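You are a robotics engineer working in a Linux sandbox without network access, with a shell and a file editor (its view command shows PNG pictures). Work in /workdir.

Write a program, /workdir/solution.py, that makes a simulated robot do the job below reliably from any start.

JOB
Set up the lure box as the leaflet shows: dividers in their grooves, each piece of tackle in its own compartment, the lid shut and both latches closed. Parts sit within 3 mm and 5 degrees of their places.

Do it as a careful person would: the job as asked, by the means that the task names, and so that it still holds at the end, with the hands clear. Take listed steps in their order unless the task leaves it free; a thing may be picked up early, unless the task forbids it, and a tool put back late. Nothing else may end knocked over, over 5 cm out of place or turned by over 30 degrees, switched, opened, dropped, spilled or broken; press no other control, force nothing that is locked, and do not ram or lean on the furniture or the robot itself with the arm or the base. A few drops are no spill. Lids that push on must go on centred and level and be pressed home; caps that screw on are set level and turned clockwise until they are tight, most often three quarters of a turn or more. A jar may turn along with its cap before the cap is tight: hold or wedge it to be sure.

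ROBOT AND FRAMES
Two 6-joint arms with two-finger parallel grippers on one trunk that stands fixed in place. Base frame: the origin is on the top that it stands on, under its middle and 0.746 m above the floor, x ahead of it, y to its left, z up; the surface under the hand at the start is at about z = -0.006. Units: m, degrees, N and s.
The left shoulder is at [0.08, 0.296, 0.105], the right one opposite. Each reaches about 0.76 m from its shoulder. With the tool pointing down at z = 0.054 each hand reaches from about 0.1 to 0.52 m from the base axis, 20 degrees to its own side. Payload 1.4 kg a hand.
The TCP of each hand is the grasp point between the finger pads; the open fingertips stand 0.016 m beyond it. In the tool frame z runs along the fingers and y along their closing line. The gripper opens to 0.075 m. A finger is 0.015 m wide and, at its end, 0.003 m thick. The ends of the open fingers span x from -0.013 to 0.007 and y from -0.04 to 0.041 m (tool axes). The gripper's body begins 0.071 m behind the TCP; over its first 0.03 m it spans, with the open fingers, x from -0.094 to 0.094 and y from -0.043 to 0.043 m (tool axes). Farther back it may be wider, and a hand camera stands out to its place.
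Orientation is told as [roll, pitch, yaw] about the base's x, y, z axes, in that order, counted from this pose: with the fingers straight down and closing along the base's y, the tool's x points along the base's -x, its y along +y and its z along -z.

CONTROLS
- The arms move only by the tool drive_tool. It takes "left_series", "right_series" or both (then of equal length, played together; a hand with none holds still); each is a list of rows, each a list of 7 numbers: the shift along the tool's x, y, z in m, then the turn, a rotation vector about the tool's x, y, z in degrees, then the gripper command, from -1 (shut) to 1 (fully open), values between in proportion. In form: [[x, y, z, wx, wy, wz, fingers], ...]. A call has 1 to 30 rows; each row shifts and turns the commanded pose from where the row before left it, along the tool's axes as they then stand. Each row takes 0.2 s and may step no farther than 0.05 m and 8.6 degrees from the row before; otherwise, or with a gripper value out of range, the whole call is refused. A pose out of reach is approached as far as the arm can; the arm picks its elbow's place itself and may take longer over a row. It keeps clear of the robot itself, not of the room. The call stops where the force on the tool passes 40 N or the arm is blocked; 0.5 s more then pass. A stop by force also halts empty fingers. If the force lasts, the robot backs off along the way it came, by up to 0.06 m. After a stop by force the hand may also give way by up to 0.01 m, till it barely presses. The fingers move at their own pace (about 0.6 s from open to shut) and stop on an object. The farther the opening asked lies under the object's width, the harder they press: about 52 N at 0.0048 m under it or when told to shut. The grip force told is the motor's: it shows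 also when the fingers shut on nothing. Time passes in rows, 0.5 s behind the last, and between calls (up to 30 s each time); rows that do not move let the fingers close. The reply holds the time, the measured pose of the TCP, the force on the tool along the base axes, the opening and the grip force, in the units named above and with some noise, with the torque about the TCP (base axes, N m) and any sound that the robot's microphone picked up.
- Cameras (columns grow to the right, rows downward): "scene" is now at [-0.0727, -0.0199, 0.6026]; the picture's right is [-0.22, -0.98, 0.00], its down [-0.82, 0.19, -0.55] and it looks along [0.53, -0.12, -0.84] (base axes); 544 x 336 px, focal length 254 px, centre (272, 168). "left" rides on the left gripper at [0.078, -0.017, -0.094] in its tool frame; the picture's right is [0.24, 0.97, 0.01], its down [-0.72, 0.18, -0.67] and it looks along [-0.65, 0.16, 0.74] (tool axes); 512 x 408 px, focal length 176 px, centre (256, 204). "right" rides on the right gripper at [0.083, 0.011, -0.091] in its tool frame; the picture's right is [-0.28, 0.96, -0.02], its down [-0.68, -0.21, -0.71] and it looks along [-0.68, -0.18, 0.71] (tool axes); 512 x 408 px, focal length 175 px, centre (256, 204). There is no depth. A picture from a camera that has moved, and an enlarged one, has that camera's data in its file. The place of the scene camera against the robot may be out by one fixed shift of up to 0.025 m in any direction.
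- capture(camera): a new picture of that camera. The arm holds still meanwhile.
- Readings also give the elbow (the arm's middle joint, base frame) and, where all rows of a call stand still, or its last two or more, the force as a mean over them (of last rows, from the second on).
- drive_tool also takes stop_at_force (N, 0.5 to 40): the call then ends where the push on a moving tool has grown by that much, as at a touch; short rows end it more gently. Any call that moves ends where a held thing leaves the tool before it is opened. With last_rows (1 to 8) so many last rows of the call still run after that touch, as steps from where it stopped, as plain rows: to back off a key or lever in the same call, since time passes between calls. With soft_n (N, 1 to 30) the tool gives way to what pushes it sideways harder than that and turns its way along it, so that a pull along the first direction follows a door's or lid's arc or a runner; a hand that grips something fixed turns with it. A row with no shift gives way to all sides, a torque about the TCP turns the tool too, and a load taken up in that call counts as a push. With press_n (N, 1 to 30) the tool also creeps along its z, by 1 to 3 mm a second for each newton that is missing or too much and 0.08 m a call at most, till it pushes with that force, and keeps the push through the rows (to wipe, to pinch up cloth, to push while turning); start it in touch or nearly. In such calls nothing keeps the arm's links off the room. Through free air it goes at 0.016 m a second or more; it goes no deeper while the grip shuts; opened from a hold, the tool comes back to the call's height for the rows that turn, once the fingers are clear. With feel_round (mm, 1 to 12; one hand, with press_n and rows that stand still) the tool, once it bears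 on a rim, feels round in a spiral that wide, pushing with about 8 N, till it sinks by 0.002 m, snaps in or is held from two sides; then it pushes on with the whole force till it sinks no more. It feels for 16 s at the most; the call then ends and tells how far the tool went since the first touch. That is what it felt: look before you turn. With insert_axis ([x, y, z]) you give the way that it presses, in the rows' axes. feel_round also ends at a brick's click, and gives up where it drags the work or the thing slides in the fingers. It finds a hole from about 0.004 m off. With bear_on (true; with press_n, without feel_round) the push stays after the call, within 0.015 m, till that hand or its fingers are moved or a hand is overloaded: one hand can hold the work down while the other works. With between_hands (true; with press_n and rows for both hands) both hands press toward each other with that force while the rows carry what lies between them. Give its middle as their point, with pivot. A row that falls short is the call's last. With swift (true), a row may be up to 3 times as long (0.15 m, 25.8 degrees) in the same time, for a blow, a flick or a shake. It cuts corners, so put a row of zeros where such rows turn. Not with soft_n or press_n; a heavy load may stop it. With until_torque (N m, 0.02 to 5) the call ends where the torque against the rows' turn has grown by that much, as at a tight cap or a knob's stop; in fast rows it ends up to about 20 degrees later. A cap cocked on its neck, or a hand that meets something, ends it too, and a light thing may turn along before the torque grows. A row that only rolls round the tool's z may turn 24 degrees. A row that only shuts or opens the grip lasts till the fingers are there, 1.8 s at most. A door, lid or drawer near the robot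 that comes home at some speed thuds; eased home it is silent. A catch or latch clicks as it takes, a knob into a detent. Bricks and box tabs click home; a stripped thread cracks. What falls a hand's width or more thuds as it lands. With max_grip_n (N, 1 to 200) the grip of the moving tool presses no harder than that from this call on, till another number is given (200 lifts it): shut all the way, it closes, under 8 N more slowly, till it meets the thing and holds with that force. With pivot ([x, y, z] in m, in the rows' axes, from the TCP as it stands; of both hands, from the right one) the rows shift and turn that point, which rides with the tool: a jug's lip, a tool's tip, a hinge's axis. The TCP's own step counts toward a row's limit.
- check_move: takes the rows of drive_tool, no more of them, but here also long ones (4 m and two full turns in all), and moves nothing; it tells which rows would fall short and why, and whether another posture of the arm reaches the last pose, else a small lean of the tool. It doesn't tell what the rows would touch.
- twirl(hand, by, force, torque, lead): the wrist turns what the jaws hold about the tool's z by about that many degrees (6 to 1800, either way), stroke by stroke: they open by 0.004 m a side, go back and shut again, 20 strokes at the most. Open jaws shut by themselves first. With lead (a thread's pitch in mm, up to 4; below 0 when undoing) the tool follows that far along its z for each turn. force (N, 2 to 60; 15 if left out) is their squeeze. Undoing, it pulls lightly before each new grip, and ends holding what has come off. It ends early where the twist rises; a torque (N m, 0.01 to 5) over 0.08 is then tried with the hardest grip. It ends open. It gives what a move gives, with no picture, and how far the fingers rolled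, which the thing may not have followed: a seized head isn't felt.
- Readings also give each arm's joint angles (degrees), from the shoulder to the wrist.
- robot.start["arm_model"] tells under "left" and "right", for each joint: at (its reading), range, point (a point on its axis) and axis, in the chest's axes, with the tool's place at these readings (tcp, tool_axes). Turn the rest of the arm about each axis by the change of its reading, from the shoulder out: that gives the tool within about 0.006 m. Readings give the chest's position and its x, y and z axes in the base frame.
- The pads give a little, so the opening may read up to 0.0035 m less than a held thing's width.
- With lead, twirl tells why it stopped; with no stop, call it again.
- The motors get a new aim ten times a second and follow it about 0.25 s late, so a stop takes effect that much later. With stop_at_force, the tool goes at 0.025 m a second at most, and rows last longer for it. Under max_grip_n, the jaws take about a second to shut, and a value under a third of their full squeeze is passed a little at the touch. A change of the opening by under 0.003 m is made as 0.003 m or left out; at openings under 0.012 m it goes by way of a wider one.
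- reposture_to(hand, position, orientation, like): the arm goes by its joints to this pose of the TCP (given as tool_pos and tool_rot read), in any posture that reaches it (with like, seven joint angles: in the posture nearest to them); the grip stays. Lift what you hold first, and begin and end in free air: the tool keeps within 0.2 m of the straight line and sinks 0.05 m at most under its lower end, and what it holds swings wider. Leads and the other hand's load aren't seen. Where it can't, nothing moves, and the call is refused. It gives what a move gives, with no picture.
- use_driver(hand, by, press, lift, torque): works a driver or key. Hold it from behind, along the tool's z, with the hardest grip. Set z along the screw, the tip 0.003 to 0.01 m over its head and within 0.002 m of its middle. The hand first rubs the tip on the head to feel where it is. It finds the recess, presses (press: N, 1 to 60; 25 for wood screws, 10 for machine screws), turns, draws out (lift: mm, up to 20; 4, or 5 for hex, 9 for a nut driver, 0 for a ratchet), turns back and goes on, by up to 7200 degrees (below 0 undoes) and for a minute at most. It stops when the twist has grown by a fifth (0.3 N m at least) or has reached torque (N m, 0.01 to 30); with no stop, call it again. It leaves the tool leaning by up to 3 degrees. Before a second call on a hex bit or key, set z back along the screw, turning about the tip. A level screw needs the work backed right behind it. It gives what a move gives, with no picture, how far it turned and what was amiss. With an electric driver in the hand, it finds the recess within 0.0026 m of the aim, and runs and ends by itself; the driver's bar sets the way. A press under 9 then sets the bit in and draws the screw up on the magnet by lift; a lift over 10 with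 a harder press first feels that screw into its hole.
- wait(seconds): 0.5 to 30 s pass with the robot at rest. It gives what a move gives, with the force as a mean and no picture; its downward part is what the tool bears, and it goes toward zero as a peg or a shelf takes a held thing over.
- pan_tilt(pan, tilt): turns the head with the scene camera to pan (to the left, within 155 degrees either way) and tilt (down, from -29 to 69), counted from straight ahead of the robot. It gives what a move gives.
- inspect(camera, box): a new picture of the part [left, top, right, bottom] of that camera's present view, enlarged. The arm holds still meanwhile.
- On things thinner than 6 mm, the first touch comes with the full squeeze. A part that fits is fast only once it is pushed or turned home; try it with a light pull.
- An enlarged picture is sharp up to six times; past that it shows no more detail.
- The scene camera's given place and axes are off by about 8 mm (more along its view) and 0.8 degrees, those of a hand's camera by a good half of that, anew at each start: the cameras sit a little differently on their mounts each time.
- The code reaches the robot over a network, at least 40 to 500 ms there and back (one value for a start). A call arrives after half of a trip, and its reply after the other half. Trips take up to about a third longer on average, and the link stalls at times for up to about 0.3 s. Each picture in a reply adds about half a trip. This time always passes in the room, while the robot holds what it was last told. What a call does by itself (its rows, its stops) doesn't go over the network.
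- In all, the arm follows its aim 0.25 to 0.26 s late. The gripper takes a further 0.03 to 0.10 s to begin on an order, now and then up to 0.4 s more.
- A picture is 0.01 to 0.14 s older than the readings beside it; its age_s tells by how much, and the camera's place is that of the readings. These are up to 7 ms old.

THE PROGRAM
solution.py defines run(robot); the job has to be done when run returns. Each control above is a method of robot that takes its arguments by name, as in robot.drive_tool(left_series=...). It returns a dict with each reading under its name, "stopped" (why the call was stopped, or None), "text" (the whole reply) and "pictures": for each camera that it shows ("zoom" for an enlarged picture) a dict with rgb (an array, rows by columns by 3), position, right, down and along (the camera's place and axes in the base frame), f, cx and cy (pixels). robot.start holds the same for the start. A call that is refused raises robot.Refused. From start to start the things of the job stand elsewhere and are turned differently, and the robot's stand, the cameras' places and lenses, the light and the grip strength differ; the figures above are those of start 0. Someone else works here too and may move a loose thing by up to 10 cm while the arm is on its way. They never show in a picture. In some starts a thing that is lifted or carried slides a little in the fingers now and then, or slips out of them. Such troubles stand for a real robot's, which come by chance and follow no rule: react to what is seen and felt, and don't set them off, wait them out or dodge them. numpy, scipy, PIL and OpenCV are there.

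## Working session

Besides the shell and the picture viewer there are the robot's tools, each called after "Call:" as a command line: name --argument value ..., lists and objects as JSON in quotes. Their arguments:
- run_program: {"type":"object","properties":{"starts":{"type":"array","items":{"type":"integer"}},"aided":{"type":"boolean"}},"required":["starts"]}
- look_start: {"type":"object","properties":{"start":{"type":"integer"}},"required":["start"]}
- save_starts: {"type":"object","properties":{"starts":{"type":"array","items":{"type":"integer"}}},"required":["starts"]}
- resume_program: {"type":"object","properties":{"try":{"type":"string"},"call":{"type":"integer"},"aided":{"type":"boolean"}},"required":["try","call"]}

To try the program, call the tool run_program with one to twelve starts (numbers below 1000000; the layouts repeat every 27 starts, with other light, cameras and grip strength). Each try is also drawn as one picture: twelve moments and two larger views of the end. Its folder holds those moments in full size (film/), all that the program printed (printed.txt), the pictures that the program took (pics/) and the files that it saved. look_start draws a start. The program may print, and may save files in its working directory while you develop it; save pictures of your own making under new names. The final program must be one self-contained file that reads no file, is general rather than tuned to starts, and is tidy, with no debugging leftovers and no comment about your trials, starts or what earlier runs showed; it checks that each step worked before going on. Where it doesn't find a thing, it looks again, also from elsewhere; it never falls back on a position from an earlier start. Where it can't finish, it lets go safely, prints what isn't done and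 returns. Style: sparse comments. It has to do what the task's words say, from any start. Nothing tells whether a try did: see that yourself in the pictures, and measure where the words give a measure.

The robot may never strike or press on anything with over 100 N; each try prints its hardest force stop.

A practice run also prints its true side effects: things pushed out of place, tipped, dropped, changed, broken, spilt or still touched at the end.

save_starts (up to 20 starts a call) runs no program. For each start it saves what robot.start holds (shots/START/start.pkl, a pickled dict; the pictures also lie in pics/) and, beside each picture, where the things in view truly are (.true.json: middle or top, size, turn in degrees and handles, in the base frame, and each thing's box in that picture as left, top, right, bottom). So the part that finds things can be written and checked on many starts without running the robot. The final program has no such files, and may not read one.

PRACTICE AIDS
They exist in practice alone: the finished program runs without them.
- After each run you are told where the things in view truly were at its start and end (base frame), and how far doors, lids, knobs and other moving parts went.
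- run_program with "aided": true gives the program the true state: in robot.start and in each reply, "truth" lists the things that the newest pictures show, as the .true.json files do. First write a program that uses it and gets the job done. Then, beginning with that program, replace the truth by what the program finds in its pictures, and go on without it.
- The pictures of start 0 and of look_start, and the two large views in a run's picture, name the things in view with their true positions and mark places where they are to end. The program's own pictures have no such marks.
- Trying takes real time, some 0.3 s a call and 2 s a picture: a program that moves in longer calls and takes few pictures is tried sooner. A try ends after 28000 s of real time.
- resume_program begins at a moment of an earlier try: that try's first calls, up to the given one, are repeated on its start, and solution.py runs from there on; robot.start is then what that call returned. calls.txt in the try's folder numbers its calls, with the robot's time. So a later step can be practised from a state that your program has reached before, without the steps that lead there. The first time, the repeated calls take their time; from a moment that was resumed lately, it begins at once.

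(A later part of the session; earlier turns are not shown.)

View /tmp/a.png

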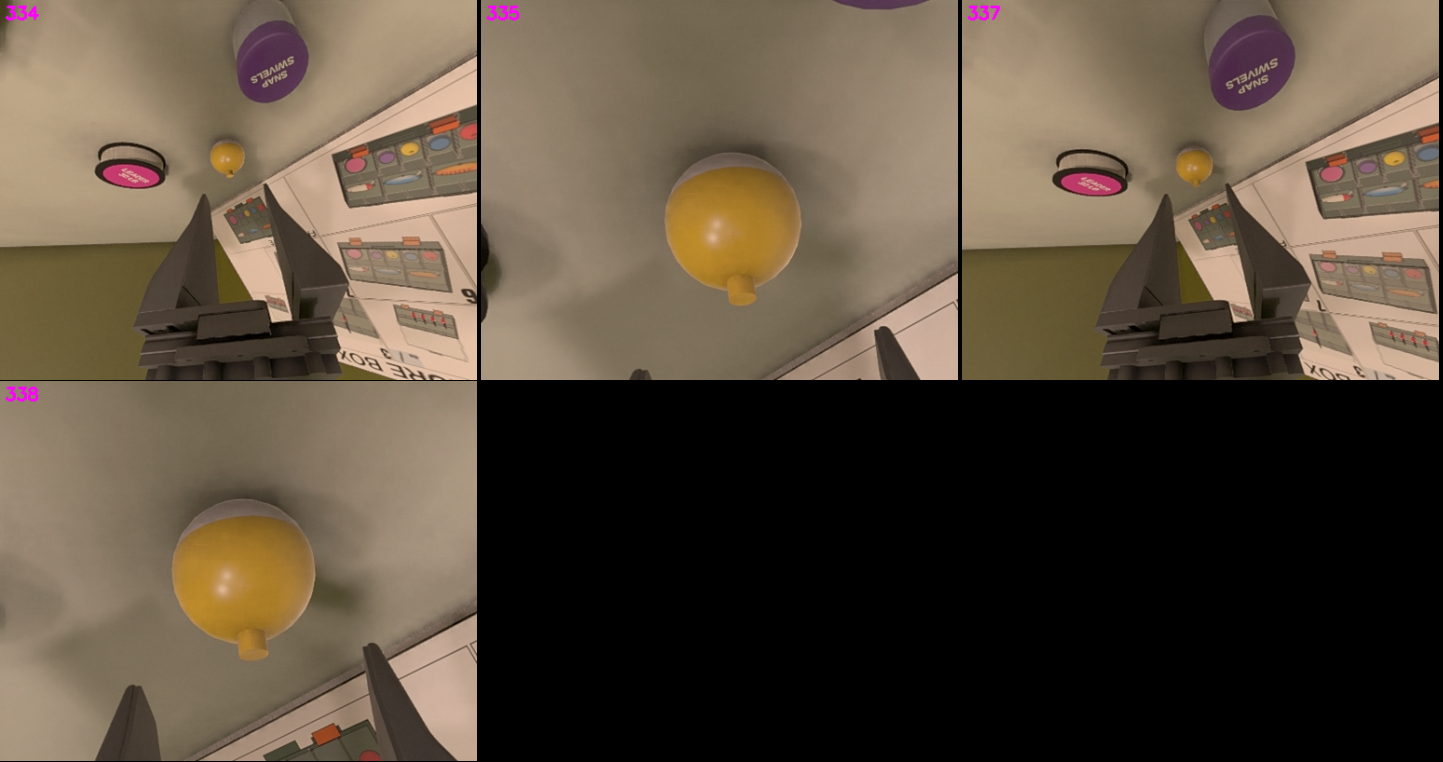

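```bash
cd /workdir; cat dev/p4_rig.py
```

```text
# ---------------------------------------------------------------- the robot: calibration, arms, cameras

class Trouble(Exception):
    """A step that did not work."""


BARRED = 'it would meet the robot'
RAISED = [-15, 70, 70, 0, 0]


class Calibration:
    """What is known of the box's pose and of the errors of the joints and cameras, refined picture by picture."""

    BOX, SCENE, ARM = slice(0, 4), slice(4, 13), {'left': slice(13, 33), 'right': slice(33, 53)}
    JITTER = np.array([0.08] * 6 + [0.0003] * 3 + [0.0015] * 3)

    def __init__(self, start):
        arm = [1.5] * 3 + [2.8] * 3 + [0.04, 0.06, 0.3] + [0.006] * 3 + [0.007] * 3 + [0.02] * 3 + [0.003, 0.006]
        self.cov = np.diag(np.square([0, 0, 0.007, 0] + [0.014] * 3 + [0.006] * 3 + [0.012] * 3 + arm + arm))
        self.x, self.rough_box = np.zeros(len(self.cov)), pose([0, 0, -0.006])
        self.mount = {side: inv(fk(side, read_joints(start, side))) @ camera_pose(start['pictures'][side])
                      for side in ARM_BASE}
        # Amid the work the errors nearly cancel at the fingertips.
        for side, turn in (('left', -20), ('right', 20)):
            q = np.array([turn, 10.0, 95, 75, 0, 0])
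            tips = np.array([self.tool(side, q, x)[:3, 3] for x in np.eye(len(self.x) + 1, len(self.x)) * 1e-6])
            J = (tips[:-1] - tips[-1]).T / 1e-6
            self.cov -= self.cov @ J.T @ np.linalg.inv(J @ self.cov @ J.T + np.eye(3) * 0.004 ** 2) @ J @ self.cov

    def box(self, x=None):
        b = (self.x if x is None else x)[self.BOX]
        return nudged(self.rough_box, [b[0], b[1], b[2], 0, 0, b[3]])

    def joint_errors(self, side, torques, x=None):
        a = (self.x if x is None else x)[self.ARM[side]]
        return a[:6] + np.r_[0, a[6:9], 0, 0] * torques + np.array([0, 0, 0, 0.18, 0.1, 0]) * np.tanh(torques / 0.1)

    def stand(self, side, x=None):
        """How the arm truly stands against its nominal place."""
        a = (self.x if x is None else x)[self.ARM[side]]
        return nudged(pose(ARM_BASE[side]), [*a[15:19], a[19] - 0.015, 0]) @ pose(-ARM_BASE[side])

    def tool(self, side, q, x=None):
        return self.stand(side, x) @ fk(side, q + self.joint_errors(side, weight_torques(side, q), x))

    def hand_camera(self, side, x=None):
        return nudged(self.mount[side], (self.x if x is None else x)[self.ARM[side]][9:15])

    def camera(self, view, x=None, jitter=np.zeros(12)):
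        x = self.x if x is None else x
        if view.camera == 'scene':
            s = x[self.SCENE]
            return nudged(shifted(view.told, s[:3]) @ nudged(pose(), s[3:]), jitter[6:])
        return nudged(self.tool(view.camera, view.q + jitter[:6], x) @ self.hand_camera(view.camera, x), jitter[6:])

    def reset_box(self, T):
        """Starts afresh from a rough pose; the table's height is kept."""
        free = [0, 1, 3]
        self.rough_box = pose([*T[:2, 3], self.rough_box[2, 3]], T[:3, :3])
        self.x[free], self.cov[free], self.cov[:, free] = 0, 0, 0
        self.loosen_box(0.05, 12)

    def move_box(self, T):
        self.x[[0, 1, 3]] += gap(self.box(), T)[[0, 1, 5]]

    def loosen_box(self, shift, turn):
        self.cov[self.BOX, self.BOX] += np.diag(np.square([shift, shift, 0, rad(turn)]))

    def learn(self, view, place, bands, reach, least):
        """Takes in one picture of a known shape; place(x, jitter) is its pose in the camera."""
        n = len(self.x)
        prior = np.diag(np.r_[np.zeros(n), self.JITTER ** 2])
        prior[:n, :n] = self.cov
        step, cov, quality = fit_bands([(view, lambda y: place(self.x + y[:n], y[n:]), bands)], prior, reach)
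        surprise = step @ np.linalg.solve(prior + np.eye(len(prior)) * 1e-14, step)
        quality -= 0.012 * max(0, surprise - 12)
        if quality > least:
            self.x, self.cov = self.x + step[:n], cov[:n, :n]
            view.T = self.camera(view, jitter=step[n:])
        return quality

    def learn_box(self, view, bands, reach, least=0.4):
        return self.learn(view, lambda x, jitter: inv(self.camera(view, x, jitter)) @ self.box(x), bands, reach, least)

    def learn_next(self, view, bands, count):
        """Takes in a hand's view of the box after count others. Returns its quality, or 0 where it does not fit them."""
        for reach in ((0.025, 0.05), (0.015, 0.035), (0.012, 0.025), (0.008, 0.02))[min(count, 3)]:
            quality = self.learn_box(view, bands, reach)
            if quality > 0.4:
                return quality
        return 0.0


class Space:
    """Where one arm is free to be, with its fingers opened to width and a load (balls in the tool's frame).

    Fingers and load may come nearer to the table, at the height floor, by dip.
    """

    frame, travel = Solids(FRAME), np.array([0.01, 0.01, 0.008, 0.005, 0.004, 0.0025])

    def __init__(self, arm, blocks, floor, width, load=None, dip=0.0):
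        self.side, self.stand, self.errors, self.shunned, self.solids = arm.side, arm.stand, arm.errors, arm.shunned, Solids(blocks)
        parts = hand_parts(arm.side, width)
        tips = np.vstack(parts[:2] + ([] if load is None else [load]))
        self.hand = np.vstack([tips] + parts[2:4] + [p + [0, 0, 0, 0.002] for p in parts[4:]])
        self.floor = floor - dip * (np.arange(len(self.hand) + 3) < len(tips))

    def gaps(self, q):
        """The least distances to the room and to the robot itself."""
        T, (wrist, forearm, upper) = link_parts(self.side, q, self.stand)
        hand = np.vstack([moved(T, self.hand), wrist + [0, 0, 0, 0.005]])
        room = min((hand[:, 2] - hand[:, 3] - self.floor).min(), self.solids.clearance(hand))
        if room < -0.003:
            return room, 0.0
        own = min(1.5 * guard_gap(self.side, q - self.errors) + 0.002, self.frame.clearance(hand))
        for far in [norm((q - shunned) * self.travel) for shunned in self.shunned]:
            own = min(own - 0.003 * (far < 0.04), 0.4 * far - 0.004)
        return min(room, self.solids.clearance(np.vstack([forearm, upper[1:]])) - 0.005), own

    def clearance(self, q):
        room, own = self.gaps(q)
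        return min(room, own - 0.004)

    def passes(self, a, b, need):
        """Whether the straight way between two joint settings keeps need(q) clear."""
        length, s = np.abs(b - a) @ self.travel + 1e-9, 0.0
        while s < length:
            q = a + (b - a) * s / length
            room = self.clearance(q)
            if room < need(q):
                return False
            s += max(0.008, room)
        return True

    def route(self, a, b, margin, trail=()):
        """Joint waypoints from a to b, or None. The way may be tighter near its ends and back along the trail that led to a."""
        if self.gaps(b)[1] < -0.003:
            return None
        ends = [(q, fk(self.side, q), self.clearance(q) - 0.002) for q in (a, b)]

        def need(q):
            p = fk(self.side, q)[:3, 3]
            return min(margin, *(room + 0.15 * norm(p - T[:3, 3]) for _, T, room in ends))

        if self.passes(a, b, need):
            return [a, b]
        rng = np.random.default_rng(1)
        trees = [[(a, None)], [(b, None)]]
        for q in reversed(trail):
            if self.passes(q, trees[0][-1][0], lambda q: min(need(q), 0.005)):
                trees[0].append((q, trees[0][-1]))
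        low = np.array([min(a[0], b[0]) - 25, -50, 40, 0, -50, -115])
        high = np.array([max(a[0], b[0]) + 25, 60, 130, 86, 50, 115])
        for turn in range(500):
            goal, tips = np.clip(rng.uniform(low, high), Q_LOW + 4, Q_HIGH - 4), [None, None]
            for k in (turn % 2, 1 - turn % 2):
                node = min(trees[k], key=lambda n: np.abs(n[0] - goal) @ [2, 2, 2, 1, 1, 0.5])
                while node[0] is not goal:
                    d = goal - node[0]
                    q = goal if np.abs(d).max() <= 15 else node[0] + d * 15 / np.abs(d).max()
                    if not self.passes(q, node[0], need):
                        break
                    node = (q, node)
                    trees[k].append(node)
                tips[k], goal = node, node[0]
            if tips[0][0] is tips[1][0]:
                halves = [[], []]
                for half, node in zip(halves, tips):
                    while node:
                        half.append(node[0])
                        node = node[1]
                return self.shortened(halves[0][::-1] + halves[1][1:], need, rng)
        return None

    def shortened(self, way, need, rng):
        for _ in range(25):
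            i, j = np.sort(rng.integers(len(way), size=2))
            if j > i + 1 and self.passes(way[i], way[j], need):
                way[i:j + 1] = np.linspace(way[i], way[j], j - i + 1)
        return way


class Arm:
    """One arm. Poses and joint angles are true ones; the errors of the readings and the friction are made up for."""

    PLAY = np.array([0.18, 0.05, 0.0, 0.03, 0.08, 0.05])
    STIFFNESS = rad([80, 80, 80, 10, 10, 10])
    adrift, trail = False, []  #D

    def __init__(self, rig, side):
        self.rig, self.side = rig, side
        self.command = read_pose(rig.reply, side)
        self.read = read_joints(rig.reply, side)
        self.aim, self.links, self.sense = self.read.copy(), self.read.copy(), np.zeros(6)
        self.opening, self.calibrated, self.adrift, self.refused, self.shunned, self.trail = OPEN, False, False, None, [], []
        self.parked = np.array([-125.0, 0, 65, 75, 0, 0] if side == 'right' else [self.read[0], *RAISED])
        self.update(self.read)

    def update(self, read):
        self.read, self.width = read, self.rig.reply[self.side + '_gripper_width']
        self.links = np.clip(self.links, read - self.PLAY, read + self.PLAY)

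    @property
    def q(self):
        return self.links + self.rig.known.joint_errors(self.side, weight_torques(self.side, self.links))

    @property
    def errors(self):
        return self.rig.known.joint_errors(self.side, np.array([0, 8, 5.5, 0.1, 0, 0]))

    @property
    def stand(self):
        return self.rig.known.stand(self.side)

    @property
    def T(self):
        return self.tool(self.q)

    @property
    def other(self):
        return self.rig.arms['left' if self.side == 'right' else 'right']

    def tool(self, q):
        return self.stand @ fk(self.side, q)

    def parts(self, q=None):
        T, links = link_parts(self.side, self.q if q is None else q, self.stand)
        return [moved(T, part) for part in hand_parts(self.side, self.width)] + links

    def solve(self, T, margin=1.0):
        q = ik(self.side, inv(self.stand) @ T)
        if q is None:
            return None
        read = q - self.errors
        return q if (read > Q_LOW + margin).all() and (read < Q_HIGH - margin).all() and read[2] > 21 + margin else None

    def aim_for(self, q, sense):
        """The joint command under which the arm, coming in these senses, rests at q."""
        torques = weight_torques(self.side, q)
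        friction = np.array([0.4, 0.3, 0.2, 0.6, 0.5, 0.55]) + np.array([0, 0.1, 0.12, 0.35, 0.5, 0]) * np.abs(torques)
        sag = np.array([0, 0.02, 0.02, 0.3, 0.55, 0]) * torques
        return q - self.rig.known.joint_errors(self.side, torques) + sense * (friction + self.PLAY) - sag

    def rows(self, poses):
        """Rows for these poses, rounded as the robot rounds them, and the commands before and after each."""
        rows, commands = [], [self.command]
        for T in poses:
            D = inv(commands[-1]) @ T
            shift, turn = D[:3, 3].round(4), deg(rotvec(D[:3, :3])).round(2)
            rows.append(np.r_[shift, turn, 2 * self.opening / OPEN - 1].tolist())
            commands.append(commands[-1] @ pose(shift, rot(rad(turn))))
        return {self.side + '_series': rows}, commands

    def send(self, aims, step=0.04, rest=1, **options):
        """Drives through joint commands. Returns why the call was stopped, or None."""
        last, before = self.aim, fk(self.side, self.aim) if aims else self.command
        poses = between(self.command, before, int(apart(self.command, before) / 0.004 + 1.9))[1:]
        visited = [last] * len(poses)
        for aim in aims:
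            aim = np.clip(aim, np.maximum(Q_LOW + 0.1, [-180, -180, 18, -180, -180, -180]), Q_HIGH - 0.1)
            for n in range(1, 400):
                part = [fk(self.side, q) for q in np.linspace(last, aim, n + 1)[1:]]
                moves = np.array([gap(A, B) for A, B in zip([before] + part, part)])
                if norm(moves[:, :3], axis=1).max() < step and deg(norm(moves[:, 3:], axis=1)).max() < min(8.3, step * 300):
                    break
            poses, visited = poses + part, visited + list(np.linspace(last, aim, n + 1)[1:])
            last, before = aim, part[-1]
        space = Space(self, [around(part) for part in self.other.parts()], -1.0, OPEN)
        guard = min([guard_gap(self.side, q) for q in visited], default=1)
        tight = guard < 0.025 or any(space.gaps(q)[0] < 0.044 for q in visited[::-2])
        poses, visited = poses + [before] * rest, visited + [last] * rest
        for first in range(0, len(poses), 30):
            rows, commands = self.rows(poses[first:first + 30])
            short = tight and re.search(r'fall short: rows? (\d+)', self.rig.call('check_move', **rows)['text'])
            if short:
                log('BARRED', self.rig.robot.last_text[:200])
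                self.refused = visited[first + int(short.group(1)) - 1]
                return BARRED
            reply = self.rig.call('drive_tool', **rows, **options)
            short = re.search(r'arm can: rows? (\d+).*?short by ([\d.]+) m and ([\d.]+)', reply['text'])
            self.adrift |= bool(short or reply['stopped'] or guard < 0.004)
            if reply['stopped']:
                self.command, self.aim, self.sense = read_pose(reply, self.side), self.read.copy(), np.zeros(6)
                return reply['stopped']
            if short:
                log('SHORT', short.group(0))
                A, B = commands[int(short.group(1)) - 1:][:2]
                left = (float(short.group(2)) + 0.1 * rad(float(short.group(3)))) / (norm(gap(A, B).reshape(2, 3), axis=1) @ [1, 0.1] + 1e-6)
                self.command, self.aim, self.sense = nudged(A, gap(A, B) * max(0, 1 - left)), self.read.copy(), np.zeros(6)
                self.refused = visited[first + int(short.group(1)) - 1]
                return BARRED
            self.command, self.aim = commands[-1], visited[first + len(commands) - 2]
        return None

    def anchor(self):
        """Rows count from the robot's last command. This sets it anew, where rows may have been cut short."""
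        turn = Rotation.from_matrix(self.command[:3, :3] @ DOWN.T).as_euler('xyz', degrees=True).round(1)
        self.command, self.adrift = pose(self.command[:3, 3].round(4), rz(turn[2]) @ ry(turn[1]) @ rx(turn[0]) @ DOWN), False
        self.rig.call('reposture_to', hand=self.side, position=self.command[:3, 3].tolist(), orientation=turn.tolist(),
                      like=self.rig.reply[self.side + '_joint angles'])

    def follow(self, way, step=0.04, **options):
        aims, last = [], self.q
        passed = np.vstack([last] + [np.linspace(a, b, 40) for a, b in zip([last] + way, way)])
        for q in way:
            going = np.abs(q - last) > 0.06
            self.sense = np.where(going, np.sign(q - last), self.sense)
            last = np.where(going, q, last)
            aims.append(self.aim_for(q, self.sense))
        stopped = self.send(aims, step, **options)
        if stopped == BARRED:
            self.shunned.append(passed[np.argmin(norm((passed - self.refused) * Space.travel, axis=1))])
        return stopped

    def glide(self, *poses, step=0.01, start=None, **options):
        """Moves along straight lines through these poses, as far as they are in reach."""
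        way = []
        for A, B in zip((self.T if start is None else start,) + poses, poses):
            move = gap(A, B)
            n = int(max(norm(move[:3]) / 0.008, deg(norm(move[3:])) / 3)) + 1
            way += [self.solve(nudged(A, move * k / n), -3.0) for k in range(1, n + 1)]
        return self.follow(list(itertools.takewhile(lambda q: q is not None, way)), step, **options)

    def settle(self, T, within=0.0007, tries=5):
        """Works off what the friction has left of a move. Returns the distance that remains."""
        for attempt in range(tries + 1):
            miss = gap(self.T, T)
            if attempt == tries or max(norm(miss[:3]), norm(miss[3:]) / 15) < within * (1 + attempt / tries):
                return norm(miss[:3])
            weight = np.array([1, 1, 1, 0.08, 0.08, 0.08])
            J = jacobian(self.side, self.q) * weight[:, None]
            moving = np.ones(6, bool)
            for least in (0.05, 0.1, None):
                turn = np.linalg.solve((J * moving).T @ (J * moving) + np.eye(6) * 0.0004 ** 2, (J * moving).T @ (weight * miss))
                if least:
                    moving &= np.abs(turn) > least
            sense = np.where(moving, np.sign(turn), self.sense)
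            usual = self.aim_for(self.q + turn, sense)
            aim = np.where(sense == self.sense, np.clip(self.aim + turn, usual - 0.7, usual + 0.7), usual - 0.15 * sense)
            self.sense = sense
            if self.send([aim]):
                return norm(gap(self.T, T)[:3])

    def rest_at(self, T):
        """Settles at T and eases the aim off, so that the friction holds the joints both ways. Returns the distance that remains."""
        for _ in range(2):
            settled = self.settle(T, 0.001, 3)
            lead, self.sense = self.aim_for(self.q, self.sense) - self.aim_for(self.q, 0), np.zeros(6)
            self.send([self.aim - 0.7 * lead])
            miss = norm(gap(self.T, T)[:3])
            log('rest', settled * 1000, miss * 1000)
            if miss < settled + 0.002:
                break
        return miss

    def give(self, q, point, force):
        """By how much the joints yield when a point of the tool pushes with this force."""
        return deg(jacobian(self.side, q)).T @ np.r_[force, np.cross(fk(self.side, q)[:3, :3] @ point, force)] / self.STIFFNESS

    def press(self, T, point, force):
        """Stays at T while a point of the tool pushes with this force. The soft joints are loaded so that it does not skid."""
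        q = self.solve(T, -5)
        q = self.q if q is None else q
        give = self.give(q, point, force)
        self.sense = np.where(np.abs(give * self.STIFFNESS) > 1, np.sign(give), 0.0)
        aim = self.aim_for(q, self.sense)
        stopped = self.send([aim, aim + give], 0.004, rest=3)
        if stopped == BARRED:
            self.shunned.append(q)
        return stopped

    def set_fingers(self, opening, force=None):
        self.opening = float(np.clip(opening, 0, OPEN))
        self.send([], rest=1, **({} if force is None else {'max_grip_n': force}))
        for _ in range(3):
            before = self.width
            if abs(before - self.opening) < 0.001:
                break
            self.send([], rest=2)
            if abs(self.width - before) < 0.0005:
                break

    def has(self, thing):
        return self.opening == 0 and max(0.0006, 0.7 * thing.width - 0.002) < self.width < 1.2 * thing.width + 0.002


class Rig:
    def __init__(self, robot):
        self.robot, self.reply = robot, robot.start
        self.known = Calibration(robot.start)
        self.arms = {side: Arm(self, side) for side in ('right', 'left')}
        self.lenses = dict(robot.start['pictures'])
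        self.able, self.sounds = list(self.arms.values()), []

    def call(self, name, **arguments):
        reply = getattr(self.robot, name)(**arguments)
        if reply.get('heard'):
            self.sounds.append(str(reply['heard']))
        if 'right_tool_pos' in reply:
            self.reply = reply
            for arm in self.arms.values():
                arm.update(read_joints(reply, arm.side))
        return reply

    def view(self, camera, pic, white=None):
        view = View(pic, None)
        view.camera, view.told = camera, camera_pose(pic)
        if camera != 'scene':
            arm = self.arms[camera]
            arm.update(joints_near(camera, arm.read, view.told @ inv(self.known.mount[camera]), 0.5))
            view.q = arm.links
        view.T = self.known.camera(view)
        for side, arm in self.arms.items():
            for k, part in enumerate(arm.parts()):
                if side != camera or k != 6:
                    view.hide(part, 0.002 if side == camera and k < 6 else 0.008)
        for solid in FRAME * (camera == 'scene'):
            view.hide(corners(solid))
        view.white = table_colour(view) if white is None else white
        return view

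    def wide(self, camera):
        self.lenses[camera] = self.call('capture', camera=camera)['pictures'][camera]
        return self.view(camera, self.lenses[camera])

    def turn_head(self, pan, tilt):
        self.call('pan_tilt', pan=float(np.clip(pan, -150, 150)), tilt=float(np.clip(tilt, 0, 68)))
        return self.wide('scene')

    def close_up(self, whole, points, tiles=1):
        """An enlarged picture of these points in the latest wide view, put together from up to so many tiles."""
        left, top, w, h = cv2.boundingRect(whole.paint(np.zeros_like(whole.hidden), points))
        span, middle = np.array([w, h]), np.array([left + w / 2, top + h / 2])
        grids = [np.array([i, j]) for i in (1, 2, 3) for j in (1, 2, 3) if i * j <= tiles]
        grid = min(grids, key=lambda g: max(1 / 6, ((span / g + 2) / whole.size).max()) * g.prod() ** 0.15)
        share = max(((span / grid + 2) / whole.size).max(), 1 / 6)
        if min(w, h) < 2 or share > 0.85:
            return whole
        size = np.round(whole.size * share).astype(int)
        total = np.minimum((size - 2) * grid + 2, whole.size)
        corner = np.clip(np.round(middle - total / 2), 0, whole.size - total).astype(int)
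        mosaic = None
        for i, j in np.ndindex(*grid):
            at = corner + (total - size) * [i, j] // np.maximum(grid - 1, 1)
            tile = self.call('inspect', camera=whole.camera, box=np.r_[at, at + size].tolist())['pictures']['zoom']
            gain = (whole.rgb[at[1]:at[1] + size[1], at[0]:at[0] + size[0]].mean((0, 1)) + 1) / (np.mean(tile['rgb'], (0, 1)) + 1)
            if mosaic is None:
                shape = tuple((total * tile['f'] / whole.f).astype(int))
                mosaic = dict(tile, rgb=np.zeros(shape[::-1] + (3,), np.float32))
            A = np.float32([[1, 0, mosaic['cx'] - tile['cx']], [0, 1, mosaic['cy'] - tile['cy']]])
            here = cv2.warpAffine(np.ones(tile['rgb'].shape[:2], np.float32), A, shape) > 0.01
            mosaic['rgb'][here] = cv2.warpAffine(np.float32(tile['rgb'] * gain), A, shape, borderMode=cv2.BORDER_REPLICATE)[here]
        view = self.view(whole.camera, mosaic, whole.white)
        view.T = whole.T @ inv(whole.told) @ view.told
        return view
```

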